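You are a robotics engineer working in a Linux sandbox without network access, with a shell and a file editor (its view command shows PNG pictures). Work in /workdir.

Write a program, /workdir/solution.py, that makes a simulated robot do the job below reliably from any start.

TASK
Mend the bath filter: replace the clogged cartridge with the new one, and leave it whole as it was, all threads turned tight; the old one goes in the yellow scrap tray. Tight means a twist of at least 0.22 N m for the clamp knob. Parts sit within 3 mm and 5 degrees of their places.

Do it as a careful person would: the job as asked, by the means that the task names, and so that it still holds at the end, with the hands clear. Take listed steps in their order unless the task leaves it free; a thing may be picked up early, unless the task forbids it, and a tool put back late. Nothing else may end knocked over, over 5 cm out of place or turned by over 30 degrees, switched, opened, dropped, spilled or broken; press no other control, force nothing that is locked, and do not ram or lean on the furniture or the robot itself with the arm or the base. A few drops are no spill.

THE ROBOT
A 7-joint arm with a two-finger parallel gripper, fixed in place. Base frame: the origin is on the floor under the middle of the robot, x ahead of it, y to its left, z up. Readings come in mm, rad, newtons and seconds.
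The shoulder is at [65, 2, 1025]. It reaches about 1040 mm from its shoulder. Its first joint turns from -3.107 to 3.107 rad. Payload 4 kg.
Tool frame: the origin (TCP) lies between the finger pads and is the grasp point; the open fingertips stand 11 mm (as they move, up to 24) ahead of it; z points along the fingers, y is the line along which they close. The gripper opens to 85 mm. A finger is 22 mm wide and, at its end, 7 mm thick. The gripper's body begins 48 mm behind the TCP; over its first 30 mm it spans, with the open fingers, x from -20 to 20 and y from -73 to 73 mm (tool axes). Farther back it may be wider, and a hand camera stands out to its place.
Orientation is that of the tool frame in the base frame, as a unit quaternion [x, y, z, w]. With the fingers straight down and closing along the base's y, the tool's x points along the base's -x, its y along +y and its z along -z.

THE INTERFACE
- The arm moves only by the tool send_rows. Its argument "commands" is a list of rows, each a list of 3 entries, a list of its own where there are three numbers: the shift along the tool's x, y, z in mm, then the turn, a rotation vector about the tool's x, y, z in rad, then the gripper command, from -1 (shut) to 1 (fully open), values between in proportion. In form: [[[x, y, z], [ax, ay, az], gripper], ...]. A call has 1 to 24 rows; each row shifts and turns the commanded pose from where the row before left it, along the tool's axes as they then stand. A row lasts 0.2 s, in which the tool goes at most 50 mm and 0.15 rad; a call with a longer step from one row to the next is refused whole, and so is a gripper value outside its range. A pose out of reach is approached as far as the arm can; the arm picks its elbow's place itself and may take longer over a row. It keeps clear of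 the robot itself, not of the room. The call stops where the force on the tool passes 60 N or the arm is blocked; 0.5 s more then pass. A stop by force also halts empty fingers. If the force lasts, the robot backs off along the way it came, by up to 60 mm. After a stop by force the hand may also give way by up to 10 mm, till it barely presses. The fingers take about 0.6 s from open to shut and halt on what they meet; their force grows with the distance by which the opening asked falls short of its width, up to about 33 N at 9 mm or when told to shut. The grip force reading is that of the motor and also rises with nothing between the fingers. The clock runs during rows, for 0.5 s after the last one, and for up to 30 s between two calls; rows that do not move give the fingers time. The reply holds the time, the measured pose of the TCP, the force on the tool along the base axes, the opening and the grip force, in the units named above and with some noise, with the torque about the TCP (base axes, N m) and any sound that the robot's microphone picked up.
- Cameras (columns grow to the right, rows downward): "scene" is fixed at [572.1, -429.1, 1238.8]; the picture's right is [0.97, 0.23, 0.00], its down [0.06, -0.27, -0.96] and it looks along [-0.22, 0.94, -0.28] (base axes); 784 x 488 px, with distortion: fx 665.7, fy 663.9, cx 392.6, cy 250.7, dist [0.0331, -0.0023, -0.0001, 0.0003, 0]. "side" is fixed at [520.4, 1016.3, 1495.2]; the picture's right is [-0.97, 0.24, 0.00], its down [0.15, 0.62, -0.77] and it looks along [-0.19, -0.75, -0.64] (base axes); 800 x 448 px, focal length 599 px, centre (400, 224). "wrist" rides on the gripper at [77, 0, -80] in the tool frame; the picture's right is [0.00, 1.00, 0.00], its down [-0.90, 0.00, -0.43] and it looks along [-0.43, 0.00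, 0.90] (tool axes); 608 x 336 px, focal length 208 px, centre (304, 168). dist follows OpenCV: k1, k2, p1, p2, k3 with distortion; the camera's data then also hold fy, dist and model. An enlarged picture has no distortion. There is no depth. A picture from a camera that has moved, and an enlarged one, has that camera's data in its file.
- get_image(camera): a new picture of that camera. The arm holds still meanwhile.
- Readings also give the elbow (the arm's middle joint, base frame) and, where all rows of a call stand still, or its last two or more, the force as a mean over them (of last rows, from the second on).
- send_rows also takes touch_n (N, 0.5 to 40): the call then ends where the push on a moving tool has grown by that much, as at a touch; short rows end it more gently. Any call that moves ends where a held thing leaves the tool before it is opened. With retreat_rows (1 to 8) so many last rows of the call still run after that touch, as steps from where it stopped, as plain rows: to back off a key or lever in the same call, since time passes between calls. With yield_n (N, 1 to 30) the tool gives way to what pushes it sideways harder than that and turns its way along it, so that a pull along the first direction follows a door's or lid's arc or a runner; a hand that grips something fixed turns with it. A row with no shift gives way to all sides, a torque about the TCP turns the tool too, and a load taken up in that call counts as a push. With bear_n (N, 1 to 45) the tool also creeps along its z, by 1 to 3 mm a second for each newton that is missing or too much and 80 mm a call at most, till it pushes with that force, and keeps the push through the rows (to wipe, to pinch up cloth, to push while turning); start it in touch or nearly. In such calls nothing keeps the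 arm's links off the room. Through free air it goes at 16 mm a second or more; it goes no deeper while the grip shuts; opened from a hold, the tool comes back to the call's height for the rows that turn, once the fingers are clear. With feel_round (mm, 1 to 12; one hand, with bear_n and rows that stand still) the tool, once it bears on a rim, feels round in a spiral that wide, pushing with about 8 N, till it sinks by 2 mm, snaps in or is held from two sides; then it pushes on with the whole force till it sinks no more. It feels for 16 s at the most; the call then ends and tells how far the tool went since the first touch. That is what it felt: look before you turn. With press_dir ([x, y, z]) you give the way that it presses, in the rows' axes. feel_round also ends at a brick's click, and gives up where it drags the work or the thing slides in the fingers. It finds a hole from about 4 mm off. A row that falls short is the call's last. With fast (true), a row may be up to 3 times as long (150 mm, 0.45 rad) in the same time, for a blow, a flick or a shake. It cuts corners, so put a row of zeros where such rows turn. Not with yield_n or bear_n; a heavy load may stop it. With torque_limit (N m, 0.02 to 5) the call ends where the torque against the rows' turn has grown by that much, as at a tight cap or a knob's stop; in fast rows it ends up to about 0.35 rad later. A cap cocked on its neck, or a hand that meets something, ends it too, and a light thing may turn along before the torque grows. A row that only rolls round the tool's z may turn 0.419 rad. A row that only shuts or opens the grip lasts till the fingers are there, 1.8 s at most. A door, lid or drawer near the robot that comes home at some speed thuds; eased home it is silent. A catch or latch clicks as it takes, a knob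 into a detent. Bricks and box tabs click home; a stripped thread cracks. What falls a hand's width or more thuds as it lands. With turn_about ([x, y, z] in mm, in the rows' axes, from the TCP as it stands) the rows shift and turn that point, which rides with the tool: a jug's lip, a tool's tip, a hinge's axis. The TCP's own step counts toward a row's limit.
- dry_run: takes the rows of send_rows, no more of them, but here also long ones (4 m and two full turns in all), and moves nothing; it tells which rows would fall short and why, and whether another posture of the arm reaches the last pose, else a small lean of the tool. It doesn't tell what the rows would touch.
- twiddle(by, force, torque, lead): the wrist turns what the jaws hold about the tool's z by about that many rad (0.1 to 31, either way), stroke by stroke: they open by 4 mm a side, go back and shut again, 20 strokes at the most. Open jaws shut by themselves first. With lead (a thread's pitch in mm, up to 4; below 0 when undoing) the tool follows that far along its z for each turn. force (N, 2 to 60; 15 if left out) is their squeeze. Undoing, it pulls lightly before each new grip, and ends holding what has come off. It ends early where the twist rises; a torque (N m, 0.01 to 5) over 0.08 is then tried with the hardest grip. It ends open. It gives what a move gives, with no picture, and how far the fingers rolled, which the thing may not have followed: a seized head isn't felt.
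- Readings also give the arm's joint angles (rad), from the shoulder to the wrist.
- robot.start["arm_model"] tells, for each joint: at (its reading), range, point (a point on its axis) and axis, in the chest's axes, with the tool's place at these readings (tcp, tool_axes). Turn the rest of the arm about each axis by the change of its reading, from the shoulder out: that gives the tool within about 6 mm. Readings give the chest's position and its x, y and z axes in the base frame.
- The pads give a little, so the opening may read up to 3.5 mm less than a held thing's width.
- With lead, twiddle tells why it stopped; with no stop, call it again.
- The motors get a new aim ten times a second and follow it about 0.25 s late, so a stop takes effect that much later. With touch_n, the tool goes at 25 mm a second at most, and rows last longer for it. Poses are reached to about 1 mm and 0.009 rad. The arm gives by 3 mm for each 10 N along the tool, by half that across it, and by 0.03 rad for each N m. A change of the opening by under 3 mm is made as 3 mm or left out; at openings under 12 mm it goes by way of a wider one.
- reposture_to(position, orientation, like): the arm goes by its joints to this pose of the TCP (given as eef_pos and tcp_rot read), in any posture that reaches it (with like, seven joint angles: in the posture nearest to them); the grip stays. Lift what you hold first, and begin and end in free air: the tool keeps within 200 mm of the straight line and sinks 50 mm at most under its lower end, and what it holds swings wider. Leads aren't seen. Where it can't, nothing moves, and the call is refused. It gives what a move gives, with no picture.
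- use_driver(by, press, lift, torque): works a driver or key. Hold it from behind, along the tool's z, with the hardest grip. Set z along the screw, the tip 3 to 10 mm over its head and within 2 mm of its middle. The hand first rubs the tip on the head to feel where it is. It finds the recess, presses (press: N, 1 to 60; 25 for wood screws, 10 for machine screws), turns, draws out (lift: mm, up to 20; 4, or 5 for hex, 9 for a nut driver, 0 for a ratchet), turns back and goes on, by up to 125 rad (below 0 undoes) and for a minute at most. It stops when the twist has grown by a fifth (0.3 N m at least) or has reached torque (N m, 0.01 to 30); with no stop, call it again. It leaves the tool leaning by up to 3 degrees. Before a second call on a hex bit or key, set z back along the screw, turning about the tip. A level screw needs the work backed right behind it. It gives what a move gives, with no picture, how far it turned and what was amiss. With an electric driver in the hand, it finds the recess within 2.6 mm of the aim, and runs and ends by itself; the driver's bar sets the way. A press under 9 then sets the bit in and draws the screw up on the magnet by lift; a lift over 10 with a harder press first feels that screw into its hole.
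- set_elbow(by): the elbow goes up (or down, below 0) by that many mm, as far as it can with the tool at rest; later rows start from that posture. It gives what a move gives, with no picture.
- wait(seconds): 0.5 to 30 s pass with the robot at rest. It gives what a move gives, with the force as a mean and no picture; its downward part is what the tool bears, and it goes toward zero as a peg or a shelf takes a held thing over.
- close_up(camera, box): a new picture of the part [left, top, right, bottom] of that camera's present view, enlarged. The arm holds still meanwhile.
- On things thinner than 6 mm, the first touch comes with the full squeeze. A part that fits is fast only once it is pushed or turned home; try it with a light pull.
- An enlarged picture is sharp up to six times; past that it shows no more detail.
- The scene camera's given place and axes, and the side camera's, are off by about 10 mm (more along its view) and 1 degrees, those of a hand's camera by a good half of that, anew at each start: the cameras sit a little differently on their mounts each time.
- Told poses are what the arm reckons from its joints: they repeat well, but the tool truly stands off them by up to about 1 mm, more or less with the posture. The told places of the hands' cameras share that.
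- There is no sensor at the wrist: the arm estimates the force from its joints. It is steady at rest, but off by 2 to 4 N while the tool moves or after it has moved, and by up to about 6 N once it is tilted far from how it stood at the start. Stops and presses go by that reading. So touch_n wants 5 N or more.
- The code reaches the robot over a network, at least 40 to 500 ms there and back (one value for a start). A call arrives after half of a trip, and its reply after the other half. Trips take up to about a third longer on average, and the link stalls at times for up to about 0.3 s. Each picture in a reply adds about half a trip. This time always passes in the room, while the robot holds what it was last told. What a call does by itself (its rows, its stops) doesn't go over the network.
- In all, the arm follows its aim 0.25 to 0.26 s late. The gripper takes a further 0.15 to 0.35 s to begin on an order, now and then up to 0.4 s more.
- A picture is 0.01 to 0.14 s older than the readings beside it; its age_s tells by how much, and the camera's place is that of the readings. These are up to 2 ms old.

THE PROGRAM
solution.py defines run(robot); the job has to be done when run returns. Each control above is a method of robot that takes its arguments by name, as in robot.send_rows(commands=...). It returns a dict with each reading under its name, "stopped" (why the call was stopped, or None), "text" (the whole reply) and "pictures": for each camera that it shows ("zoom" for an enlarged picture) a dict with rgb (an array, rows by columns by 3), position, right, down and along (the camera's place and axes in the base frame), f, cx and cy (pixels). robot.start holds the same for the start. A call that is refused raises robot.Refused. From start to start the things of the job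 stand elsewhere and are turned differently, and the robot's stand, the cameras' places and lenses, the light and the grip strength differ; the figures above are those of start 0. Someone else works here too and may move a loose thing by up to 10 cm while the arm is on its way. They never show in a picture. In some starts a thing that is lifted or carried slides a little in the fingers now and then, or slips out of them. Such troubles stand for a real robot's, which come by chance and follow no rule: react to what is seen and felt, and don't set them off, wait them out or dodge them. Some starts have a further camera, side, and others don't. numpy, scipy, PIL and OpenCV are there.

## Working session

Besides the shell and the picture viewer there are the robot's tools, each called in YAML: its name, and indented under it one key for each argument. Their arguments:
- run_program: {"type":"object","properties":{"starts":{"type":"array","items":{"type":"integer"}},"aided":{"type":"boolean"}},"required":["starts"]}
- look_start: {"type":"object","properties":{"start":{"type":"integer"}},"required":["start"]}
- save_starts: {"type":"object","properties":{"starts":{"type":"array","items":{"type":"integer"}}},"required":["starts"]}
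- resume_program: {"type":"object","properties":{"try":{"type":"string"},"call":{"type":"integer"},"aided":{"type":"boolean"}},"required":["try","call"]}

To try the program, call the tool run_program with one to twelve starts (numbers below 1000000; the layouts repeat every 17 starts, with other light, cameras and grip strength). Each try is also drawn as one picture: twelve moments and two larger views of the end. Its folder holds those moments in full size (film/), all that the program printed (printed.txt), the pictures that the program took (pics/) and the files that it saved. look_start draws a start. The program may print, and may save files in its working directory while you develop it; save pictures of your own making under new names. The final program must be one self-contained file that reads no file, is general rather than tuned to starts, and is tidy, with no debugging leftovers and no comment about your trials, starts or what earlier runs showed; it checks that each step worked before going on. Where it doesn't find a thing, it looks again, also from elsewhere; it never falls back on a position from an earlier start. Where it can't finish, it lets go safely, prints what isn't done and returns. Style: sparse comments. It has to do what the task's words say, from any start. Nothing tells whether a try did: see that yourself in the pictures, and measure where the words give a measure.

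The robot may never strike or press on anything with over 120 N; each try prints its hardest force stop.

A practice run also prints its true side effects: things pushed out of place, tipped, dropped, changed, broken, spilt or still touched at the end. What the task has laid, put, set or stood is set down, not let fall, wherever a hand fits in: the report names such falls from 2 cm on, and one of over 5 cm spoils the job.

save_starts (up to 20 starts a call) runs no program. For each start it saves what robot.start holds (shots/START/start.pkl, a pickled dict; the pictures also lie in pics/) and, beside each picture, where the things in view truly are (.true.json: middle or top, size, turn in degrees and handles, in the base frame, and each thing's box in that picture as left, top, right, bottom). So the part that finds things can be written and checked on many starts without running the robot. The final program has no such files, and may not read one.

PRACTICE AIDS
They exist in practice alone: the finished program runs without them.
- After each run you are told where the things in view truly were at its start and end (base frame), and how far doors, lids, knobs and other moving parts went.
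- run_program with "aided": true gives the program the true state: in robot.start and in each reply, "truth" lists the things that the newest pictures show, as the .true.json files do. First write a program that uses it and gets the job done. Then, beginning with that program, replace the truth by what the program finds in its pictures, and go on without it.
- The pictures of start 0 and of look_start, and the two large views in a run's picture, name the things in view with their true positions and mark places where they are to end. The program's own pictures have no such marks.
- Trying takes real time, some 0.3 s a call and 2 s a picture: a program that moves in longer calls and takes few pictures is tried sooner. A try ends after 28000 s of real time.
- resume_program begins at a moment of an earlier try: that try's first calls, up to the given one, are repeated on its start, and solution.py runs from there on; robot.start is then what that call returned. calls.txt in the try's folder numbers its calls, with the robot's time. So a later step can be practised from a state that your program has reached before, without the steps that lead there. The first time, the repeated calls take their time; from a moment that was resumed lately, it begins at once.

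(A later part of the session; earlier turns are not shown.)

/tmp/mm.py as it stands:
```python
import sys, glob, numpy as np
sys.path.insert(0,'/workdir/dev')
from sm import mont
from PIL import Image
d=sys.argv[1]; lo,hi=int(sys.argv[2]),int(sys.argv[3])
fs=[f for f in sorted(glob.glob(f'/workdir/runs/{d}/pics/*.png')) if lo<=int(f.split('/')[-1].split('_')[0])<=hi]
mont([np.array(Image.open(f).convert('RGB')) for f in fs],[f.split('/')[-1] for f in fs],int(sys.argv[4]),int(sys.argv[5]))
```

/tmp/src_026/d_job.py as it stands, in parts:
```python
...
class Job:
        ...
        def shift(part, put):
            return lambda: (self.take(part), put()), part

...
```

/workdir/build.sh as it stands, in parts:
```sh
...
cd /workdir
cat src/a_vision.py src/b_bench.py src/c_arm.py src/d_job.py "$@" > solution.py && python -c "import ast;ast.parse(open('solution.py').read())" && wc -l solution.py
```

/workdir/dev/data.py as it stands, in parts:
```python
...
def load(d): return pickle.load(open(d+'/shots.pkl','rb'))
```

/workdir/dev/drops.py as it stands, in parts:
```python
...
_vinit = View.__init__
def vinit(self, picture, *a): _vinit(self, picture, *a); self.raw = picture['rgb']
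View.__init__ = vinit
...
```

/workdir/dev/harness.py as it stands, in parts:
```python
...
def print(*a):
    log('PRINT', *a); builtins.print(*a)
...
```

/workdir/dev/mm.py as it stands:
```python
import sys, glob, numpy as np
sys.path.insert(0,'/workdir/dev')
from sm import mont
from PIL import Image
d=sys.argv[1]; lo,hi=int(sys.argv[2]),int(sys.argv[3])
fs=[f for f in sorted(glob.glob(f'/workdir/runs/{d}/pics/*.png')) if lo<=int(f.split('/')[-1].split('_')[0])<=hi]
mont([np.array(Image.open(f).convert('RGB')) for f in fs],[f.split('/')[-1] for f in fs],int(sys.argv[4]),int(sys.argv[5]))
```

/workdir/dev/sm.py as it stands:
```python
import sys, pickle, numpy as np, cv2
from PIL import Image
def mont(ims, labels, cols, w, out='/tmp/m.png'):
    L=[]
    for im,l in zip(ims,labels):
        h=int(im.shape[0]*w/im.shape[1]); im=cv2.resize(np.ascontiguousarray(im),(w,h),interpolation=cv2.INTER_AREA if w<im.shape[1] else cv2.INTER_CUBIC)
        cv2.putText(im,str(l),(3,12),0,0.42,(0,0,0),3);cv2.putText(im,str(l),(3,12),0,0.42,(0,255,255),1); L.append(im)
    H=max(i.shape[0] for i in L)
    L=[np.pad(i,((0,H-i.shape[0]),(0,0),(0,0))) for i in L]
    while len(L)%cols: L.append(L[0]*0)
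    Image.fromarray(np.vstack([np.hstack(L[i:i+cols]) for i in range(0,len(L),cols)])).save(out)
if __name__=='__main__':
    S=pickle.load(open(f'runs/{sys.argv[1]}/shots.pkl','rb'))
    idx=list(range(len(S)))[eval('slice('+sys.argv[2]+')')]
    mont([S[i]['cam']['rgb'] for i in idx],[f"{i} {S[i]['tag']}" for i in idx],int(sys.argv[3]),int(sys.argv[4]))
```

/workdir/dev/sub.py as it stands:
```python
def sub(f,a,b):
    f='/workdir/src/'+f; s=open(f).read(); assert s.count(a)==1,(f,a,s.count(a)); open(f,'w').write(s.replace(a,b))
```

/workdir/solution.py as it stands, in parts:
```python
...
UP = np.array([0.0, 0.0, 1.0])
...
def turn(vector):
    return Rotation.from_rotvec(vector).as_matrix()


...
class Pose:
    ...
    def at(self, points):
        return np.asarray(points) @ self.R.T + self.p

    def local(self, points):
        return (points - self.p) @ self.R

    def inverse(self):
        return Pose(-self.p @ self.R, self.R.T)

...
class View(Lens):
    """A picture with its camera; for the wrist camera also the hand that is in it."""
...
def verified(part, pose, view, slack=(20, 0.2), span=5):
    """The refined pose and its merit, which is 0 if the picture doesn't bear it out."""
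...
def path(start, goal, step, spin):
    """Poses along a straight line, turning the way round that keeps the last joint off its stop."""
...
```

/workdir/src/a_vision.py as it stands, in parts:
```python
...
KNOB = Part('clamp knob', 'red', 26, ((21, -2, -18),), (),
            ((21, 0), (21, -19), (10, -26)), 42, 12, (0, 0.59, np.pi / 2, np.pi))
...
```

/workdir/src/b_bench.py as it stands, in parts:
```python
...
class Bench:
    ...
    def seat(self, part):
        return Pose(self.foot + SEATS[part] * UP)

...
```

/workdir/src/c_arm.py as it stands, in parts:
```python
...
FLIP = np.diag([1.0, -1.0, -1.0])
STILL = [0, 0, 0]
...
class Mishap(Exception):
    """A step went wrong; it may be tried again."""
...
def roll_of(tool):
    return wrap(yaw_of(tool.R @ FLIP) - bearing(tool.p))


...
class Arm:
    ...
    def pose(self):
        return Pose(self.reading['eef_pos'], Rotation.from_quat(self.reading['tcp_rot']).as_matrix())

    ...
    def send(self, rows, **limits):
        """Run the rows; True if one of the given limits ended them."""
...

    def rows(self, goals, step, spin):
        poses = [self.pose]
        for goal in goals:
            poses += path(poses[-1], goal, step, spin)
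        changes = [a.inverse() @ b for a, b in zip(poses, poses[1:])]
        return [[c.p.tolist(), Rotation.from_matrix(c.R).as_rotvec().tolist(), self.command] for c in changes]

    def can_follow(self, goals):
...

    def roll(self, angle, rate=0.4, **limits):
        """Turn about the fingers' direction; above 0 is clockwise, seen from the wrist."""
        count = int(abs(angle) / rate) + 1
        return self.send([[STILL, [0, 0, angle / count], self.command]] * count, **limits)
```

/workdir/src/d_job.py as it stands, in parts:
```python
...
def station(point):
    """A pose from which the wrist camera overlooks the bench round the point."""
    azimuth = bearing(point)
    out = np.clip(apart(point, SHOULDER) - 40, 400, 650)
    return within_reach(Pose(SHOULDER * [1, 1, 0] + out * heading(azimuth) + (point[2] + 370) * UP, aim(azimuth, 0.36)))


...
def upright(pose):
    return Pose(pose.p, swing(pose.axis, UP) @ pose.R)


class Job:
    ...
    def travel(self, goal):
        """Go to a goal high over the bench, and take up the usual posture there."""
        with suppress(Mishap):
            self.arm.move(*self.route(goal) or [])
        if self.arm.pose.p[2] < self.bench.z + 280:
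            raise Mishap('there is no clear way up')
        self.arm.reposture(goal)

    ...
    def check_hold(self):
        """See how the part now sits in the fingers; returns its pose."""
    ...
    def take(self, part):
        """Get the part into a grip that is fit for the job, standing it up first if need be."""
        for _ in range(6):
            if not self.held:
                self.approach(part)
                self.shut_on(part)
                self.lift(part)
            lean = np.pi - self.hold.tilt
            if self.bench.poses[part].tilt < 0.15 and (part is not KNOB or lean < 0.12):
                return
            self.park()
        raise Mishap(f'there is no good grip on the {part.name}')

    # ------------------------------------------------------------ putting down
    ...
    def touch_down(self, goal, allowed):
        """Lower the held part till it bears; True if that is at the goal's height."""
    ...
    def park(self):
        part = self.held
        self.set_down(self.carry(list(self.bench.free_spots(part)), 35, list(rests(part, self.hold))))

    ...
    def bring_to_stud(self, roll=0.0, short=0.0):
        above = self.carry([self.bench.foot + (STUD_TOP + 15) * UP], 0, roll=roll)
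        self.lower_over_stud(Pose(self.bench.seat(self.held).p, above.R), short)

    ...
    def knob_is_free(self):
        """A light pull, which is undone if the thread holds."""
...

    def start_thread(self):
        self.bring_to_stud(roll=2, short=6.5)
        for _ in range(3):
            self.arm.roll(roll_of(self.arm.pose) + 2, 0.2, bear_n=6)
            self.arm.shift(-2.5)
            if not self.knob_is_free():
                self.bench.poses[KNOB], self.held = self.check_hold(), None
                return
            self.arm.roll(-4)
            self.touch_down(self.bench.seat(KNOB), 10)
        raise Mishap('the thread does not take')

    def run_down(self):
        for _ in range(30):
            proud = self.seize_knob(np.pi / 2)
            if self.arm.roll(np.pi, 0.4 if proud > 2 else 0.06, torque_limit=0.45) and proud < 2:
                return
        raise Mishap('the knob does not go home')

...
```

```bash
cd /workdir && for s in 203 305 210; do f=$(ls runs/0{31,28}_start$s/log.txt 2>/dev/null | head -1); [ -n "$f" ] && awk '/^start_thread/{n=0;delete a} {a[n++]=$0} /^seize_knob/&&n>5&&!d{if(a[0]~/^start_thread/){for(i=n-16;i<n;i++)print a[i]; delete a; n=0}}' $f | cut -c1-190 | tail -16; echo; done; sed -n 335,362p runs/030_start203/calls.txt | tr '\n' ';'; python dev/mm.py 030_start203 366 392 3 500
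```

```text
   #441 send 1  t 528.2 [424.0, 311.5, 982.9] F [-0.1, -1.6, 0.7] 0.05 o 40.5 28.2 j [1.4, 0.7, 1.4, 1.5, 2.4, -1.4, -0.5] 
   #442 send 1  t 528.9 [423.0, 311.4, 983.6] F [-0.6, -1.3, 0.5] -0.06 o 40.5 28.3 j [1.4, 0.7, 1.3, 1.5, 2.4, -1.4, -0.5] 
touch_down P[424.6, 311.0, 954.9]/0.0 10.00
   #443 send 2 {'touch_n': 6} t 530.7 [423.9, 311.6, 962.9] F [-2.3, 0.5, 0.4] 0.06 o 40.5 28.6 j [1.4, 0.8, 1.3, 1.6, 2.4, -1.4, -0.5] stopped in row 2: the force on the tool changed by as 
   #444 pic120 {'camera': 'wrist', 'box': [194, 167, 404, 283]}
 -> check_hold clamp knob P[425.5, 311.3, 962.0]/0.8 ERR [1.7, 0.4, 1.0] tilt 0 yaw -10.0 m0.96c1.00 m0.96c1.00 m0.59c1.00
 -> touch_down clamp knob True 
   #445 send 20 {'bear_n': 6} t 536.0 [424.5, 311.2, 962.0] F [2.0, 0.1, 5.6] 0.06 o 40.5 28.2 j [1.4, 1.3, 2.0, 1.6, 1.9, -2.0, -3.1]  out of reach, approached as far as the arm can:row 15 
   #446 send 3  t 537.1 [424.2, 311.0, 962.1] F [5.2, 1.8, 0.8] 0.01 o 40.5 28.9 j [1.4, 1.3, 2.1, 1.6, 1.9, -2.0, -3.1] 
knob_is_free
   #447 send 3  t 538.3 [424.0, 310.7, 962.3] F [4.9, 0.6, -7.0] -0.05 o 40.5 28.1 j [1.4, 1.3, 2.1, 1.6, 1.9, -2.0, -3.1] 
   #448 send 3  t 539.4 [424.4, 311.2, 962.0] F [4.4, 0.7, 0.8] -0.06 o 40.5 28.4 j [1.4, 1.3, 2.1, 1.6, 1.9, -2.0, -3.1] 
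 -> knob_is_free clamp knob False 
   #449 pic121 {'camera': 'wrist', 'box': [194, 168, 404, 283]}
 -> check_hold clamp knob P[424.3, 311.1, 961.6]/0.2 ERR [0.3, 0.0, 0.6] tilt 0 yaw -179.0 m0.92c0.95 m0.91c0.95 m0.58c0.95
seize_knob 1.57

   #334 send 1  t 459.3 [425.3, 309.3, 983.8] F [-0.4, 1.1, -0.5] -0.07 o 40.3 25.7 j [0.3, 0.5, -0.6, 1.5, 0.3, 1.2, 1.8] 
   #335 send 1  t 460.2 [425.2, 310.6, 984.0] F [-1.0, 0.0, 0.3] -0.06 o 40.3 25.5 j [0.3, 0.5, -0.6, 1.5, 0.3, 1.2, 1.8] 
touch_down P[424.7, 310.1, 954.7]/0.0 10.00
   #336 send 2 {'touch_n': 6} t 462.0 [424.5, 310.4, 964.4] F [-0.5, 0.9, 3.1] 0.01 o 40.3 25.9 j [0.3, 0.5, -0.6, 1.5, 0.3, 1.2, 1.7] stopped in row 2: the force on the tool changed by as m
   #337 pic90 {'camera': 'wrist', 'box': [209, 155, 403, 262]}
 -> check_hold clamp knob P[423.8, 310.4, 962.4]/0.3 ERR [-0.2, -0.7, 1.4] tilt 0 yaw -9.0 m0.97c1.00 m0.98c1.00 m0.98c1.00
 -> touch_down clamp knob True 
   #338 send 21 {'bear_n': 6} t 469.0 [424.2, 310.6, 963.4] F [-3.9, -1.2, 5.0] -0.12 o 40.3 25.4 j [0.9, 0.5, 0.3, 1.5, -0.2, 1.1, -1.8] 
   #339 send 3  t 470.3 [424.2, 310.7, 963.4] F [-3.4, -1.2, 1.6] -0.17 o 40.3 25.5 j [0.9, 0.5, 0.3, 1.5, -0.2, 1.1, -1.8] 
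knob_is_free
   #340 send 3  t 471.6 [424.2, 310.6, 963.4] F [-2.3, 2.1, -10.6] -0.16 o 40.3 25.7 j [0.9, 0.5, 0.3, 1.5, -0.2, 1.1, -1.8] 
   #341 send 3  t 472.9 [424.3, 310.6, 963.4] F [-4.7, 0.4, -1.0] -0.16 o 40.3 25.7 j [0.9, 0.5, 0.3, 1.5, -0.2, 1.1, -1.8] 
 -> knob_is_free clamp knob False 
   #342 pic91 {'camera': 'wrist', 'box': [209, 155, 403, 262]}
 -> check_hold clamp knob P[424.4, 310.2, 961.3]/0.9 ERR [0.2, -0.8, 0.3] tilt 0 yaw 121.0 m1.00c1.00 m1.00c1.00 m1.00c1.00
seize_knob 1.57


335 407.0 s send_rows;336 407.1 s close_up;337 413.9 s send_rows;338 415.0 s send_rows;339 416.2 s send_rows;340 417.3 s send_rows;341 417.4 s close_up;342 419.2 s send_rows;343 422.8 s send_rows;344 422.8 s close_up;345 423.7 s send_rows;346 424.4 s send_rows;347 425.8 s send_rows;348 428.6 s send_rows;349 430.6 s send_rows;350 433.5 s send_rows;351 433.5 s close_up;352 434.4 s send_rows;353 436.0 s send_rows;354 438.8 s send_rows;355 439.9 s send_rows;356 443.4 s send_rows;357 443.5 s close_up;358 445.1 s send_rows;359 445.9 s send_rows;360 447.6 s send_rows;361 450.9 s send_rows;362 452.9 s send_rows;
```

View /tmp/m.png

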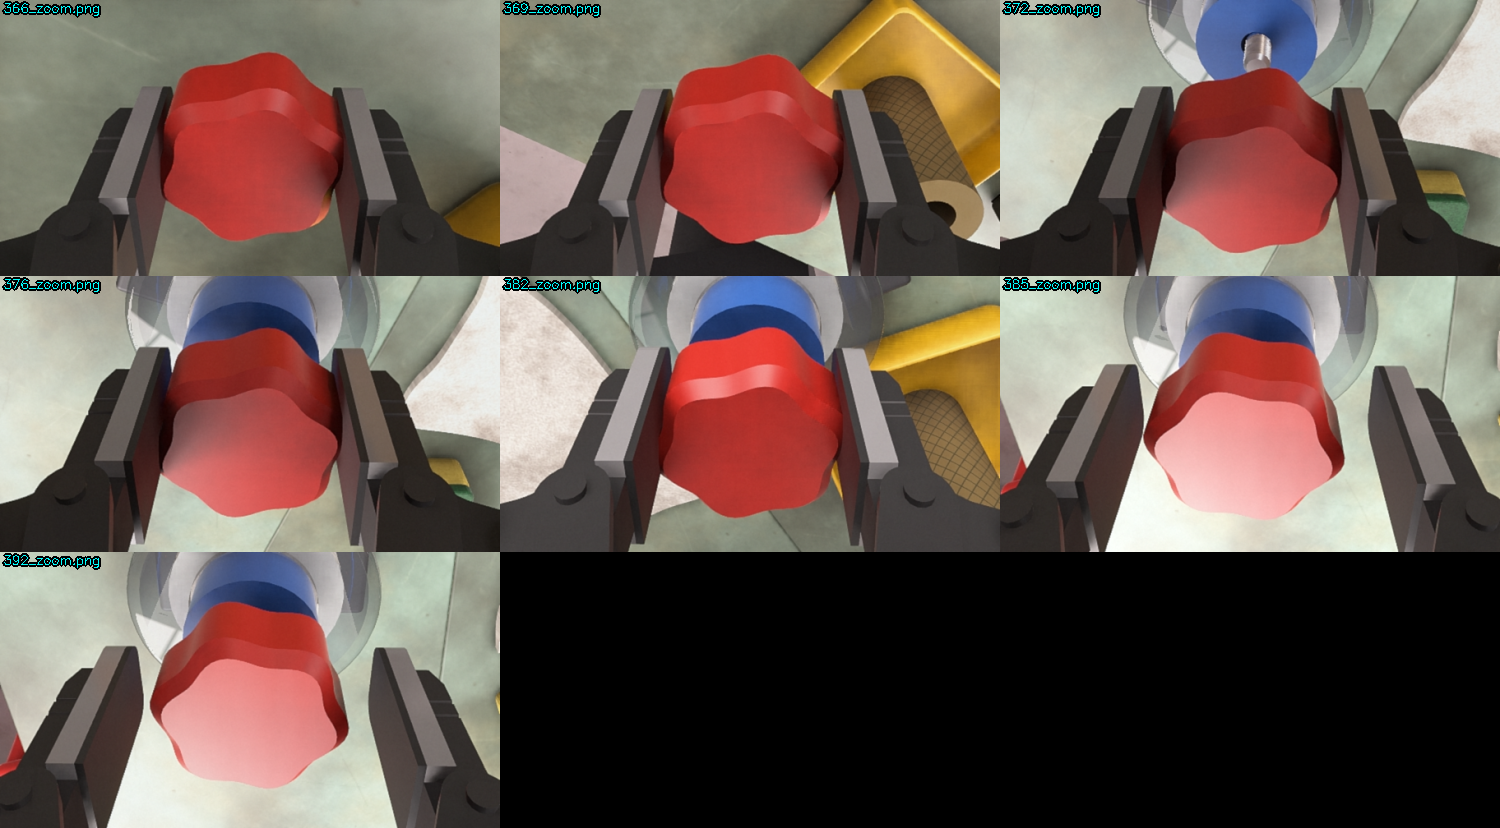

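```bash
cd /workdir && cat > /tmp/t4.py <<'E'
import sys, json, numpy as np, cv2, glob
sys.path.insert(0,'/workdir')
from PIL import Image
import solution as S
def pic(f):
    j=json.load(open(f[:-4]+'.json')); j['rgb']=np.array(Image.open(f).convert('RGB')); return j
mount=np.array([3.044, -2.711, -0.619, 0.007, -0.007, -0.009])
p0=pic('/workdir/runs/030_start203/pics/000_wrist.png')
EYE=S.Pose([77,0,-80],S.Rotation.from_matrix(np.array([[0,1,0],[-0.9,0,-0.43],[-0.43,0,0.9]]).T).as_matrix())
print(open('/workdir/runs/030_start203/pics/000_wrist.json').read())
for n in (360,363,366,369,372,376,382,385,392):
    f=f'/workdir/runs/030_start203/pics/{n}_zoom.png'
    try: v=S.View(pic(f),mount)
    except FileNotFoundError: continue
    tool=v.told@EYE.inverse()
    g=S.Pose(tool.at([0,0,2]))
    p,m=S.verified(S.KNOB,g,v,(10,.08))
    print(n,tool.p.round(1),round(np.degrees(np.pi-tool.tilt),1),p.p.round(1),round(np.degrees(p.tilt),1),round(m,2),'hold',tool.local(p.p).round(1))
E
python /tmp/t4.py; grep -m1 -A3 "^calibrate" runs/031_start203/log.txt | cut -c1-150
```

```text
{"position": [168.0, 285.7, 1225.3], "right": [-0.0021, 1.0, -0.0017], "down": [0.9024, 0.0027, 0.4309], "along": [0.4309, -0.0006, -0.9024], "f": 208.3, "cx": 304.0, "cy": 168.0, "age_s": 0.034}
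360 [196.2 598.9 787.2] 0.3 [196.2 599.2 787.1] 0.5 1.0 hold [ 0.3 -0.1  0.1]
366 [196.3 599.6 811.4] 0.3 [196.  599.  811.4] 1.7 0.74 hold [-0.7 -0.2 -0. ]
369 [196.1 599.9 982.2] 0.3 [195.7 599.2 982. ] 1.5 0.77 hold [-0.7 -0.2  0.2]
372 [426.3 311.3 982.3] 1.8 [430.9 310.  983. ] 3.8 0.72 hold [-4.8  0.7 -0.6]
376 [420.5 313.4 962.5] 0.5 [425.  312.2 963.3] 2.8 0.75 hold [-4.6  0.7 -0.8]
382 [420.9 308.  961.5] 1.2 [419.1 312.1 961.8] 1.2 0.72 hold [-4.5  0.5 -0.4]
385 [419.9 313.4 960. ] 0.6 [419.8 310.7 961.7] 0.5 0.75 hold [-2.  -1.9 -1.7]
392 [420.2 311.4 961.3] 0.3 [419.7 310.9 960.8] 0.6 0.86 hold [-0.  -0.7  0.5]
calibrate
sight_knob scene
BASE ([424.0, 311.0, 850.0], -45.0)
   #1 pic1 {'camera': 'scene'}
```

```bash
cd /workdir && python - <<'E'
import sys; sys.path.insert(0,'dev')
from sub import sub
sub('c_arm.py','''        changes = [a.inverse() @ b for a, b in zip(poses, poses[1:])]
        return [[c.p.tolist(), Rotation.from_matrix(c.R).as_rotvec().tolist(), self.command] for c in changes]
''','''        return [self.row(a.inverse() @ b) for a, b in zip(poses, poses[1:])]
''')
sub('c_arm.py','''    def rows(self, goals, step, spin):
''','''    def row(self, change):
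        return [change.p.tolist(), Rotation.from_matrix(change.R).as_rotvec().tolist(), self.command]

    def rows(self, goals, step, spin):
''')
s=open('src/c_arm.py').read()
s=s[:s.index('    def roll(self')]+'''    def roll(self, angle, rate=0.4, about=Pose(STILL, FLIP), **limits):
        """Turn clockwise, seen from above, round the z of a frame that rides with the tool."""
        count = int(abs(angle) / rate) + 1
        step = about @ Pose(STILL, turn(-angle / count * UP)) @ about.inverse()
        return self.send([self.row(step)] * count, **limits)
'''
open('src/c_arm.py','w').write(s)
sub('d_job.py','''            self.arm.roll(roll_of(self.arm.pose) + 2, 0.2, bear_n=6)
''','''            self.arm.roll(roll_of(self.arm.pose) + 2, 0.14, self.hold, bear_n=6)
''')
sub('d_job.py','''            self.arm.roll(-4)
''','''            self.arm.roll(-4, 0.14, self.hold)
''')
sub('d_job.py','''            self.park()
        raise Mishap(f'there is no good grip''','''            self.park()
            self.travel(station(self.bench.foot))
        raise Mishap(f'there is no good grip''')
E
./build.sh && python - <<'E'
import solution as S, numpy as np
class R:
    start=None
a=S.Arm.__new__(S.Arm); a.command=-1; a.send=lambda rows,**k: print(len(rows),rows[0])
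a.roll(np.pi); a.roll(4,0.14,S.Pose([-4.5,.5,0],S.FLIP@S.turn([0.03,0,0.4])))
E
grep -n "roll(" solution.py
```

```text
1319 solution.py
8 [[0.0, 0.0, 0.0], [0.0, 0.0, 0.3926990816987241], -1]
29 [[0.025978840032373718, 0.6232007594685917, 0.018360622145728124], [-0.0008165489989855678, -0.004027854822500514, 0.1378697933078347], -1]
722:    def roll(self, angle, rate=0.4, about=Pose(STILL, FLIP), **limits):
1182:        arm.roll(roll_of(arm.pose) - roll)
1206:            self.arm.roll(-np.pi)
1216:            self.arm.roll(roll_of(self.arm.pose) + 2, 0.14, self.hold, bear_n=6)
1221:            self.arm.roll(-4, 0.14, self.hold)
1228:            if self.arm.roll(np.pi, 0.4 if proud > 2 else 0.06, torque_limit=0.45) and proud < 2:
1238:            arm.roll(0.09, 0.035)
```

```bash
cd /workdir && python - <<'E'
import sys; sys.path.insert(0,'dev')
from sub import sub
s=open('src/d_job.py').read()
a=s.index('    def start_thread'); b=s.index('    def run_down')
s=s[:a]+'''    def start_thread(self):
        arm = self.arm
        self.bring_to_stud(roll=2, short=6.5)
        for _ in range(3):
            stud = arm.pose.inverse() @ upright(arm.pose @ self.hold)
            arm.roll(roll_of(arm.pose) + 2, 0.14, stud, bear_n=6)
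            arm.shift(-2.5)
            if not self.knob_is_free():
                self.bench.poses[KNOB], self.held = self.check_hold(), None
                return
            arm.roll(-4, 0.14, stud)
            self.touch_down(self.bench.seat(KNOB), 10)
        raise Mishap('the thread does not take')

'''+s[b:]
open('src/d_job.py','w').write(s)
s=open('dev/drops.py').read()
s=s.replace("self.raw = picture['rgb']","self.raw = np.uint8(np.minimum(picture['rgb'] * (a[1] if len(a) > 1 else 1), 255))")
open('dev/drops.py','w').write(s)
E
cat /tmp/seed.py; ./build.sh dev/harness.py dev/drops.py /tmp/seed.py
```

```text
SEED, DROPS, ALWAYS = 1, 1, {0, 5}
1445 solution.py
```

run_program:
  starts: [4,9,15,7,8,10,11,14,16,401,402,403]
  aided: true

```text
start 4: the program ran to its end; ended at 284 s after 230 calls; force stops 0; side effects: none; picture: runs/032_start4/film.png
truly, at the start (base frame, mm): new cartridge middle [719.0, 283.0, 810.0], turned -82.0 degrees; filter bowl middle [566.0, 382.0, 862.0], turned -45.0 degrees; clamp knob middle [566.0, 382.0, 941.0], turned -45.0 degrees; clogged cartridge middle [566.0, 382.0, 854.0], turned -45.0 degrees; yellow scrap tray top [337.0, 541.0, 764.0], turned -64.0 degrees; yellow scrap tray middle [337.0, 541.0, 777.0], turned -64.0 degrees
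truly, at the end (base frame, mm): new cartridge middle [719.0, 283.0, 810.0], turned -82.0 degrees; filter bowl middle [566.0, 382.0, 862.0], turned -45.0 degrees; clamp knob middle [719.0, 217.0, 776.0], turned -87.0 degrees; clogged cartridge middle [566.0, 383.0, 854.0], turned -45.0 degrees; yellow scrap tray top [337.0, 541.0, 764.0], turned -64.0 degrees; filter base middle [566.0, 382.0, 850.0], turned -45.0 degrees
DROP clamp knob [571.0, 288.0, 980.0]
Mishap: test drop.
Mishap: the hand has no room for the clamp knob.
Mishap: the hand has no room for the clamp knob.
Mishap: the hand has no room for the clamp knob.
Mishap: the hand has no room for the clamp knob.
Mishap: the hand has no room for the clamp knob.
Mishap: the hand has no room for the clamp knob.
Mishap: the hand has no room for the clamp knob.
Mishap: the hand has no room for the clamp knob.
Mishap: the hand has no room for the clamp knob.
Not done: taking the knob off, taking the bowl off, scrapping the clogged cartridge, fitting the new cartridge, fitting the bowl, screwing the knob on tight, checking the scrap tray

start 9: the program ran to its end; ended at 1088 s after 634 calls; force stops 0; side effects: bf knob on the floor; picture: runs/032_start9/film.png
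truly, at the start (base frame, mm): new cartridge middle [685.0, 103.0, 810.0], turned -43.0 degrees; filter bowl middle [495.0, 241.0, 862.0], turned -45.0 degrees; clamp knob middle [495.0, 241.0, 941.0], turned -45.0 degrees; clogged cartridge middle [495.0, 241.0, 854.0], turned -45.0 degrees; yellow scrap tray top [282.0, 344.0, 764.0], turned -83.0 degrees; filter base middle [495.0, 241.0, 850.0], turned -45.0 degrees; yellow scrap tray middle [282.0, 344.0, 777.0], turned -83.0 degrees
truly, at the end (base frame, mm): new cartridge middle [685.0, 103.0, 810.0], turned -43.0 degrees; filter bowl middle [495.0, 240.0, 862.0], turned -45.0 degrees; clamp knob middle [607.0, 1831.0, 20.0], turned 113.0 degrees; clogged cartridge middle [495.0, 240.0, 854.0], turned -45.0 degrees; yellow scrap tray top [282.0, 344.0, 764.0], turned -83.0 degrees; filter base middle [495.0, 240.0, 850.0], turned -45.0 degrees; yellow scrap tray middle [282.0, 344.0, 777.0], turned -83.0 degrees
DROP clamp knob [517.0, 52.0, 980.0]
Mishap: test drop.
Mishap: the clamp knob is nowhere to be seen.
Mishap: the clamp knob is nowhere to be seen.
Mishap: the clamp knob is nowhere to be seen.
Mishap: the clamp knob is nowhere to be seen.
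Mishap: the clamp knob is nowhere to be seen.
Mishap: the clamp knob is nowhere to be seen.
Mishap: the clamp knob is nowhere to be seen.
Mishap: the clamp knob is nowhere to be seen.
Mishap: the clamp knob is nowhere to be seen.
Not done: taking the knob off, taking the bowl off, scrapping the clogged cartridge, fitting the new cartridge, fitting the bowl, screwing the knob on tight, checking the scrap tray

start 15: the program ran to its end; ended at 986 s after 623 calls; force stops 0; side effects: none; picture: runs/032_start15/film.png
truly, at the start (base frame, mm): new cartridge middle [668.0, 141.0, 810.0], turned -95.0 degrees; filter bowl middle [530.0, 276.0, 862.0], turned -45.0 degrees; clamp knob middle [530.0, 276.0, 941.0], turned -45.0 degrees; clogged cartridge middle [530.0, 276.0, 854.0], turned -45.0 degrees; yellow scrap tray top [308.0, 417.0, 764.0], turned -56.0 degrees
truly, at the end (base frame, mm): new cartridge middle [668.0, 141.0, 810.0], turned -95.0 degrees; filter bowl middle [530.0, 276.0, 862.0], turned -45.0 degrees; clamp knob middle [171.0, -20.0, 66.0], turned -83.0 degrees; clogged cartridge middle [530.0, 276.0, 854.0], turned -45.0 degrees; yellow scrap tray top [308.0, 417.0, 764.0], turned -56.0 degrees; filter base middle [530.0, 276.0, 850.0], turned -45.0 degrees; yellow scrap tray middle [308.0, 417.0, 777.0], turned -56.0 degrees
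DROP clamp knob [524.0, 229.0, 981.0]
Mishap: test drop.
Mishap: the clamp knob is nowhere to be seen.
Mishap: the clamp knob is nowhere to be seen.
Mishap: the clamp knob is nowhere to be seen.
Mishap: the clamp knob is nowhere to be seen.
Mishap: the clamp knob is nowhere to be seen.
Mishap: the clamp knob is nowhere to be seen.
Mishap: the clamp knob is nowhere to be seen.
Mishap: the clamp knob is nowhere to be seen.
Mishap: the clamp knob is nowhere to be seen.
Not done: taking the knob off, taking the bowl off, scrapping the clogged cartridge, fitting the new cartridge, fitting the bowl, screwing the knob on tight, checking the scrap tray

start 7: the program ran to its end; ended at 383 s after 304 calls; force stops 0; side effects: none; picture: runs/032_start7/film.png
truly, at the start (base frame, mm): new cartridge middle [618.0, 149.0, 810.0], turned 115.0 degrees; filter bowl middle [601.0, 347.0, 862.0], turned -45.0 degrees; clamp knob middle [601.0, 347.0, 941.0], turned -45.0 degrees; clogged cartridge middle [601.0, 347.0, 854.0], turned -45.0 degrees; yellow scrap tray top [451.0, 509.0, 764.0], turned -53.0 degrees
truly, at the end (base frame, mm): new cartridge middle [618.0, 149.0, 810.0], turned 115.0 degrees; filter bowl middle [258.0, 706.0, 800.0], turned 2.0 degrees; clamp knob middle [413.0, 344.0, 773.0], turned -121.0 degrees; clogged cartridge middle [601.0, 347.0, 854.0], turned -45.0 degrees; yellow scrap tray top [451.0, 509.0, 764.0], turned -53.0 degrees; filter base middle [601.0, 347.0, 850.0], turned -45.0 degrees; yellow scrap tray middle [451.0, 509.0, 777.0], turned -53.0 degrees
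DROP clamp knob [412.0, 343.0, 981.0]
Mishap: test drop.
DROP filter bowl [272.0, 585.0, 1092.0]
Mishap: test drop.
Mishap: the filter bowl is not where it was.
Mishap: the filter bowl is not where it was.
Mishap: the fingers met something by the filter bowl.
Mishap: the hand has no room for the filter bowl.
Mishap: the hand has no room for the filter bowl.
Mishap: the hand has no room for the filter bowl.
Mishap: the hand has no room for the filter bowl.
Mishap: the hand has no room for the filter bowl.
Mishap: the hand has no room for the filter bowl.
Not done: taking the bowl off, scrapping the clogged cartridge, fitting the new cartridge, fitting the bowl, screwing the knob on tight, checking the scrap tray

start 8: the program ran to its end; ended at 851 s after 540 calls; force stops 0; side effects: none; picture: runs/032_start8/film.png
truly, at the start (base frame, mm): new cartridge middle [743.0, 295.0, 810.0], turned 153.0 degrees; filter bowl middle [495.0, 453.0, 862.0], turned -45.0 degrees; clamp knob middle [495.0, 453.0, 941.0], turned -45.0 degrees; clogged cartridge middle [495.0, 453.0, 854.0], turned -45.0 degrees; yellow scrap tray top [292.0, 596.0, 764.0], turned -24.0 degrees
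truly, at the end (base frame, mm): new cartridge middle [494.0, 453.0, 854.0], turned 177.0 degrees; filter bowl middle [494.0, 453.0, 862.0], turned -48.0 degrees; clamp knob middle [495.0, 453.0, 941.0], turned -43.0 degrees; clogged cartridge middle [291.0, 597.0, 814.0], turned -26.0 degrees; yellow scrap tray top [293.0, 597.0, 764.0], turned -24.0 degrees; filter base middle [495.0, 453.0, 850.0], turned -45.0 degrees; yellow scrap tray middle [293.0, 597.0, 777.0], turned -24.0 degrees
DROP clamp knob [514.0, 360.0, 981.0]
Mishap: test drop.
DROP clamp knob [534.0, 270.0, 951.0]
Mishap: test drop.
The filter is mended.

start 10: the program ran to its end; ended at 635 s after 479 calls; force stops 0; side effects: none; picture: runs/032_start10/film.png
truly, at the start (base frame, mm): new cartridge middle [627.0, 189.0, 810.0], turned 149.0 degrees; filter bowl middle [530.0, 417.0, 862.0], turned -45.0 degrees; clamp knob middle [530.0, 417.0, 941.0], turned -45.0 degrees; clogged cartridge middle [530.0, 417.0, 854.0], turned -45.0 degrees; yellow scrap tray top [296.0, 528.0, 764.0], turned -61.0 degrees; yellow scrap tray middle [296.0, 528.0, 777.0], turned -61.0 degrees
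truly, at the end (base frame, mm): new cartridge middle [529.0, 417.0, 854.0], turned 173.0 degrees; filter bowl middle [530.0, 417.0, 862.0], turned -45.0 degrees; clamp knob middle [530.0, 417.0, 941.0], turned -16.0 degrees; clogged cartridge middle [294.0, 529.0, 814.0], turned -20.0 degrees; yellow scrap tray top [296.0, 529.0, 764.0], turned -61.0 degrees; filter base middle [530.0, 417.0, 850.0], turned -45.0 degrees; yellow scrap tray middle [296.0, 529.0, 777.0], turned -61.0 degrees
DROP clamp knob [424.0, 402.0, 983.0]
Mishap: test drop.
The filter is mended.

start 11: the program ran to its end; ended at 1074 s after 807 calls; force stops 0; side effects: none; picture: runs/032_start11/film.png
truly, at the start (base frame, mm): new cartridge middle [791.0, 181.0, 810.0], turned -142.0 degrees; filter bowl middle [601.0, 347.0, 862.0], turned -45.0 degrees; clamp knob middle [601.0, 347.0, 941.0], turned -45.0 degrees; clogged cartridge middle [601.0, 347.0, 854.0], turned -45.0 degrees; yellow scrap tray top [382.0, 490.0, 764.0], turned -67.0 degrees
truly, at the end (base frame, mm): new cartridge middle [601.0, 346.0, 854.0], turned 171.0 degrees; filter bowl middle [601.0, 347.0, 862.0], turned -44.0 degrees; clamp knob middle [601.0, 347.0, 941.0], turned -89.0 degrees; clogged cartridge middle [381.0, 490.0, 814.0], turned -20.0 degrees; yellow scrap tray top [383.0, 491.0, 764.0], turned -67.0 degrees; filter base middle [601.0, 347.0, 850.0], turned -45.0 degrees; yellow scrap tray middle [383.0, 491.0, 777.0], turned -67.0 degrees
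DROP clamp knob [614.0, 242.0, 985.0]
Mishap: test drop.
DROP new cartridge [645.0, 286.0, 1053.0]
Mishap: test drop.
Mishap: the arm fell short.
Mishap: the arm fell short.
Mishap: the arm fell short.
Mishap: the arm fell short.
Mishap: the new cartridge is not where it was.
Mishap: there is no clear way up.
DROP clamp knob [618.0, 204.0, 984.0]
Mishap: test drop.
The filter is mended.

start 14: the program ran to its end; ended at 966 s after 644 calls; force stops 0; side effects: none; picture: runs/032_start14/film.png
truly, at the start (base frame, mm): new cartridge middle [758.0, 262.0, 810.0], turned -86.0 degrees; filter bowl middle [566.0, 382.0, 862.0], turned -45.0 degrees; clamp knob middle [566.0, 382.0, 941.0], turned -45.0 degrees; clogged cartridge middle [566.0, 382.0, 854.0], turned -45.0 degrees; yellow scrap tray top [362.0, 562.0, 764.0], turned -39.0 degrees
truly, at the end (base frame, mm): new cartridge middle [565.0, 382.0, 854.0], turned -69.0 degrees; filter bowl middle [566.0, 382.0, 862.0], turned -45.0 degrees; clamp knob middle [566.0, 382.0, 941.0], turned -89.0 degrees; clogged cartridge middle [361.0, 561.0, 814.0], turned -20.0 degrees; yellow scrap tray top [363.0, 562.0, 764.0], turned -39.0 degrees; filter base middle [566.0, 382.0, 850.0], turned -45.0 degrees
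DROP clamp knob [578.0, 280.0, 982.0]
Mishap: test drop.
DROP clamp knob [576.0, 292.0, 984.0]
Mishap: test drop.
The filter is mended.

start 16: the program ran to its end; ended at 1034 s after 701 calls; force stops 0; side effects: bf bowl on the floor; picture: runs/032_start16/film.png
truly, at the start (base frame, mm): new cartridge middle [561.0, 142.0, 810.0], turned -37.0 degrees; filter bowl middle [424.0, 311.0, 862.0], turned -45.0 degrees; clamp knob middle [424.0, 311.0, 941.0], turned -45.0 degrees; clogged cartridge middle [424.0, 311.0, 854.0], turned -45.0 degrees; yellow scrap tray top [261.0, 437.0, 764.0], turned -52.0 degrees; filter base middle [424.0, 311.0, 850.0], turned -45.0 degrees
truly, at the end (base frame, mm): new cartridge middle [561.0, 142.0, 810.0], turned -37.0 degrees; filter bowl middle [-436.0, 864.0, 40.0], turned 27.0 degrees; clamp knob middle [196.0, 599.0, 773.0], turned -88.0 degrees; clogged cartridge middle [425.0, 311.0, 854.0], turned -45.0 degrees; yellow scrap tray top [261.0, 437.0, 764.0], turned -52.0 degrees; filter base middle [425.0, 311.0, 850.0], turned -45.0 degrees; yellow scrap tray middle [261.0, 437.0, 777.0], turned -52.0 degrees
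DROP clamp knob [196.0, 599.0, 978.0]
Mishap: test drop.
DROP filter bowl [108.0, 533.0, 1091.0]
Mishap: test drop.
Mishap: the filter bowl is nowhere to be seen.
Mishap: the filter bowl is nowhere to be seen.
Mishap: the filter bowl is nowhere to be seen.
Mishap: the filter bowl is nowhere to be seen.
Mishap: the filter bowl is nowhere to be seen.
Mishap: the filter bowl is nowhere to be seen.
Mishap: the filter bowl is nowhere to be seen.
Mishap: the filter bowl is nowhere to be seen.
Mishap: the filter bowl is nowhere to be seen.
Not done: taking the bowl off, scrapping the clogged cartridge, fitting the new cartridge, fitting the bowl, screwing the knob on tight, checking the scrap tray

start 401: the program ran to its end; ended at 1973 s after 735 calls; force stops 0; side effects: bf new on the floor; picture: runs/032_start401/film.png
truly, at the start (base frame, mm): new cartridge middle [627.0, 190.0, 810.0], turned 149.0 degrees; filter bowl middle [530.0, 417.0, 862.0], turned -45.0 degrees; clamp knob middle [530.0, 417.0, 941.0], turned -45.0 degrees; clogged cartridge middle [530.0, 417.0, 854.0], turned -45.0 degrees; yellow scrap tray top [295.0, 528.0, 764.0], turned -61.0 degrees
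truly, at the end (base frame, mm): new cartridge middle [1073.0, -229.0, 28.0], turned 21.0 degrees; filter bowl middle [490.0, 269.0, 826.0], turned -55.0 degrees; clamp knob middle [366.0, 393.0, 773.0], turned 127.0 degrees; clogged cartridge middle [294.0, 529.0, 814.0], turned -21.0 degrees; yellow scrap tray top [296.0, 529.0, 764.0], turned -61.0 degrees; filter base middle [530.0, 418.0, 850.0], turned -45.0 degrees; yellow scrap tray middle [296.0, 529.0, 777.0], turned -61.0 degrees
DROP clamp knob [403.0, 399.0, 982.0]
Mishap: test drop.
Mishap: the new cartridge is not where it was.
DROP new cartridge [666.0, 189.0, 1053.0]
Mishap: test drop.
Mishap: the new cartridge is not where it was.
Mishap: the new cartridge is nowhere to be seen.
Mishap: the new cartridge is nowhere to be seen.
Mishap: the new cartridge is nowhere to be seen.
Mishap: the new cartridge is nowhere to be seen.
Mishap: the new cartridge is nowhere to be seen.
Mishap: the new cartridge is nowhere to be seen.
Mishap: the new cartridge is nowhere to be seen.
Not done: fitting the new cartridge, fitting the bowl, screwing the knob on tight, checking the scrap tray

start 402: the program ran to its end; ended at 904 s after 660 calls; force stops 0; side effects: none; picture: runs/032_start402/film.png
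truly, at the start (base frame, mm): new cartridge middle [791.0, 181.0, 810.0], turned -142.0 degrees; filter bowl middle [601.0, 346.0, 862.0], turned -45.0 degrees; clamp knob middle [601.0, 346.0, 941.0], turned -45.0 degrees; clogged cartridge middle [601.0, 346.0, 854.0], turned -45.0 degrees; yellow scrap tray top [383.0, 490.0, 764.0], turned -67.0 degrees
truly, at the end (base frame, mm): new cartridge middle [600.0, 345.0, 854.0], turned -125.0 degrees; filter bowl middle [600.0, 345.0, 862.0], turned -45.0 degrees; clamp knob middle [600.0, 345.0, 941.0], turned -115.0 degrees; clogged cartridge middle [380.0, 490.0, 814.0], turned -21.0 degrees; yellow scrap tray top [383.0, 490.0, 764.0], turned -67.0 degrees; filter base middle [600.0, 345.0, 850.0], turned -46.0 degrees; yellow scrap tray middle [383.0, 490.0, 777.0], turned -67.0 degrees
DROP clamp knob [606.0, 294.0, 982.0]
Mishap: test drop.
DROP clamp knob [611.0, 239.0, 983.0]
Mishap: test drop.
The filter is mended.

start 403: the program ran to its end; ended at 931 s after 625 calls; force stops 0; side effects: bf knob on the floor; picture: runs/032_start403/film.png
truly, at the start (base frame, mm): new cartridge middle [708.0, 157.0, 810.0], turned 102.0 degrees; filter bowl middle [530.0, 276.0, 862.0], turned -45.0 degrees; clamp knob middle [530.0, 276.0, 941.0], turned -45.0 degrees; clogged cartridge middle [530.0, 276.0, 854.0], turned -45.0 degrees; yellow scrap tray top [322.0, 417.0, 764.0], turned -63.0 degrees; yellow scrap tray middle [322.0, 417.0, 777.0], turned -63.0 degrees
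truly, at the end (base frame, mm): new cartridge middle [708.0, 157.0, 810.0], turned 102.0 degrees; filter bowl middle [530.0, 276.0, 862.0], turned -45.0 degrees; clamp knob middle [511.0, -436.0, 21.0], turned 99.0 degrees; clogged cartridge middle [530.0, 276.0, 854.0], turned -45.0 degrees; yellow scrap tray top [322.0, 417.0, 764.0], turned -63.0 degrees; filter base middle [530.0, 276.0, 850.0], turned -45.0 degrees; yellow scrap tray middle [322.0, 417.0, 777.0], turned -63.0 degrees
DROP clamp knob [539.0, 161.0, 981.0]
Mishap: test drop.
Mishap: the clamp knob is nowhere to be seen.
Mishap: the clamp knob is nowhere to be seen.
Mishap: the clamp knob is nowhere to be seen.
Mishap: the clamp knob is nowhere to be seen.
Mishap: the clamp knob is nowhere to be seen.
Mishap: the clamp knob is nowhere to be seen.
Mishap: the clamp knob is nowhere to be seen.
Mishap: the clamp knob is nowhere to be seen.
Mishap: the clamp knob is nowhere to be seen.
Not done: taking the knob off, taking the bowl off, scrapping the clogged cartridge, fitting the new cartridge, fitting the bowl, screwing the knob on tight, checking the scrap tray
```

```bash
cd /workdir && grep -B8 -A1 "left the tool" runs/031_start203/log.txt | cut -c1-150 | head -12; for s in 4 7; do echo == $s; grep -v "^   #" runs/032_start$s/log.txt | grep -v BASE | awk '/DROP/{f++} f>='$([ $s = 7 ] && echo 2 || echo 1) | cut -c1-170 | grep -v "^ !!\|^take\|^recover\|^approach" | head -$([ $s = 7 ] && echo 26 || echo 9); done; grep -c "dry" runs/032_start4/log.txt; grep "dry" runs/032_start4/log.txt | tail -3 | cut -c1-200; grep "dry" runs/032_start7/log.txt | tail -5 | cut -c1-200; python - <<'E'
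from PIL import Image
a=Image.open('/workdir/runs/032_start4/film.png').crop((0,600,1280,1000)); b=Image.open('/workdir/runs/032_start7/film.png').crop((0,600,1280,1000))
m=Image.new('RGB',(1280,800)); m.paste(a,(0,0)); m.paste(b,(0,400)); m.save('/tmp/m.png')
E
```

```text
   #328 send 2  t 403.4 [187.8, 595.8, 814.9] F [-0.9, -2.4, -0.9] -0.15 o 40.5 29.1 j [1.2, 0.9, -0.2, 1.2, 0.2, 1.1, -0.1] 
secure
   #329 pic88 {'camera': 'wrist', 'box': [194, 165, 404, 281]}
 -> check_hold clamp knob P[187.9, 595.5, 813.0]/1.6 ERR [0.3, -0.4, 1.0] tilt 1 yaw 94.0 m0.96c1.00 m0.99c1.00 m0.00c1.00
start_thread
bring_to_stud
carry ([424.62, 311.04, 955.88]) 0
   #330 dry every row is in reach
   #331 send 5  t 405.4 [186.4, 596.3, 984.3] F [-0.4, -3.0, -0.2] -0.14 o 0.0 21.7 j [1.3, 0.8, -0.3, 0.9, 0.2, 1.5, -0.1] stopped in row 5: the held
 !! carry stopped in row 5: the held thing left the tool; the commanded pose is now the measured one
 !! bring_to_stud stopped in row 5: the held thing left the tool; the commanded pose is now the measured one
 !! start_thread stopped in row 5: the held thing left the tool; the commanded pose is now the measured one
== 4
PRINT DROP clamp knob [571.0, 288.0, 980.0]
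PRINT Mishap: test drop.
locate clamp knob [570.6, 287.9, 980.3]
 -> spot clamp knob P[728.0, 214.0, 783.7]/34.6 ERR [1.8, -1.1, -3.0] tilt 34 yaw -87.0 m0.00c1.00 m0.00c1.00 m0.64c1.00
PRINT Mishap: the hand has no room for the clamp knob.
locate clamp knob [727.96, 213.96, 783.72]
 -> spot clamp knob P[726.8, 215.1, 784.7]/35.1 ERR [0.6, 0.1, -2.0] tilt 34 yaw -87.0 m0.73c1.00 m0.68c1.00 m0.81c1.00
PRINT Mishap: the hand has no room for the clamp knob.
locate clamp knob [726.79, 215.14, 784.68]
== 7
PRINT DROP filter bowl [272.0, 585.0, 1092.0]
PRINT Mishap: test drop.
locate filter bowl [271.8, 585.1, 1091.6]
 -> spot filter bowl P[249.7, 751.6, 804.3]/89.9 ERR [-6.4, 111.5, 4.2] tilt 90 yaw 2.0 m0.60c0.97 m0.84c1.00 m0.00c0.97
 -> inspect filter bowl None  m0.84c1.00 m0.00c0.97 m0.00c0.92
PRINT Mishap: the filter bowl is not where it was.
locate filter bowl [249.75, 751.6, 804.28]
 -> spot filter bowl P[249.4, 752.0, 803.7]/89.6 ERR [-6.6, 111.9, 3.2] tilt 90 yaw 2.0 m0.00c0.97 m0.61c0.98 m0.79c0.99
 -> inspect filter bowl None  m0.61c0.98 m0.79c0.99 m0.00c1.00
PRINT Mishap: the filter bowl is not where it was.
locate filter bowl [249.37, 751.96, 803.71]
 -> spot filter bowl P[249.7, 752.2, 803.6]/89.6 ERR [-6.4, 112.2, 3.1] tilt 90 yaw 2.0 m0.00c0.97 m0.60c0.97 m0.74c0.99
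 -> inspect filter bowl P[250.7, 750.1, 801.6]/89.7 ERR [-5.5, 110.0, 1.2] tilt 90 yaw 2.0 m0.60c0.97 m0.74c0.99 m0.51c0.98
 -> inspect filter bowl P[250.9, 750.4, 801.1]/89.6 ERR [-5.6, 110.3, 0.7] tilt 90 yaw 2.0 m0.74c0.99 m0.51c0.98 m0.51c0.98
PRINT Mishap: the fingers met something by the filter bowl.
locate filter bowl [250.88, 750.43, 801.1]
 -> spot filter bowl P[253.9, 751.9, 803.5]/89.7 ERR [-7.0, 111.8, 3.2] tilt 90 yaw 2.0 m0.00c0.88 m0.64c0.97 m0.73c0.99
PRINT Mishap: the hand has no room for the filter bowl.
locate filter bowl [253.94, 751.85, 803.53]
 -> spot filter bowl P[254.4, 752.1, 803.5]/89.6 ERR [-6.6, 112.0, 3.1] tilt 90 yaw 2.0 m0.00c0.92 m0.62c0.97 m0.77c0.99
PRINT Mishap: the hand has no room for the filter bowl.
locate filter bowl [254.44, 752.07, 803.52]
 -> spot filter bowl P[254.4, 752.0, 803.8]/89.6 ERR [-6.5, 112.0, 3.3] tilt 90 yaw 2.0 m0.00c0.92 m0.63c0.97 m0.77c0.99
PRINT Mishap: the hand has no room for the filter bowl.
locate filter bowl [254.39, 752.02, 803.79]
 -> spot filter bowl P[254.4, 752.1, 803.3]/89.7 ERR [-6.5, 112.0, 2.9] tilt 90 yaw 2.0 m0.00c0.92 m0.63c0.97 m0.77c0.99
2
   #43 dry every row is in reach
   #165 dry every row is in reach
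   #207 dry every row is in reach
   #223 dry every row is in reach
   #234 dry every row is in reach
   #246 dry every row is in reach
   #259 dry every row is in reach
```

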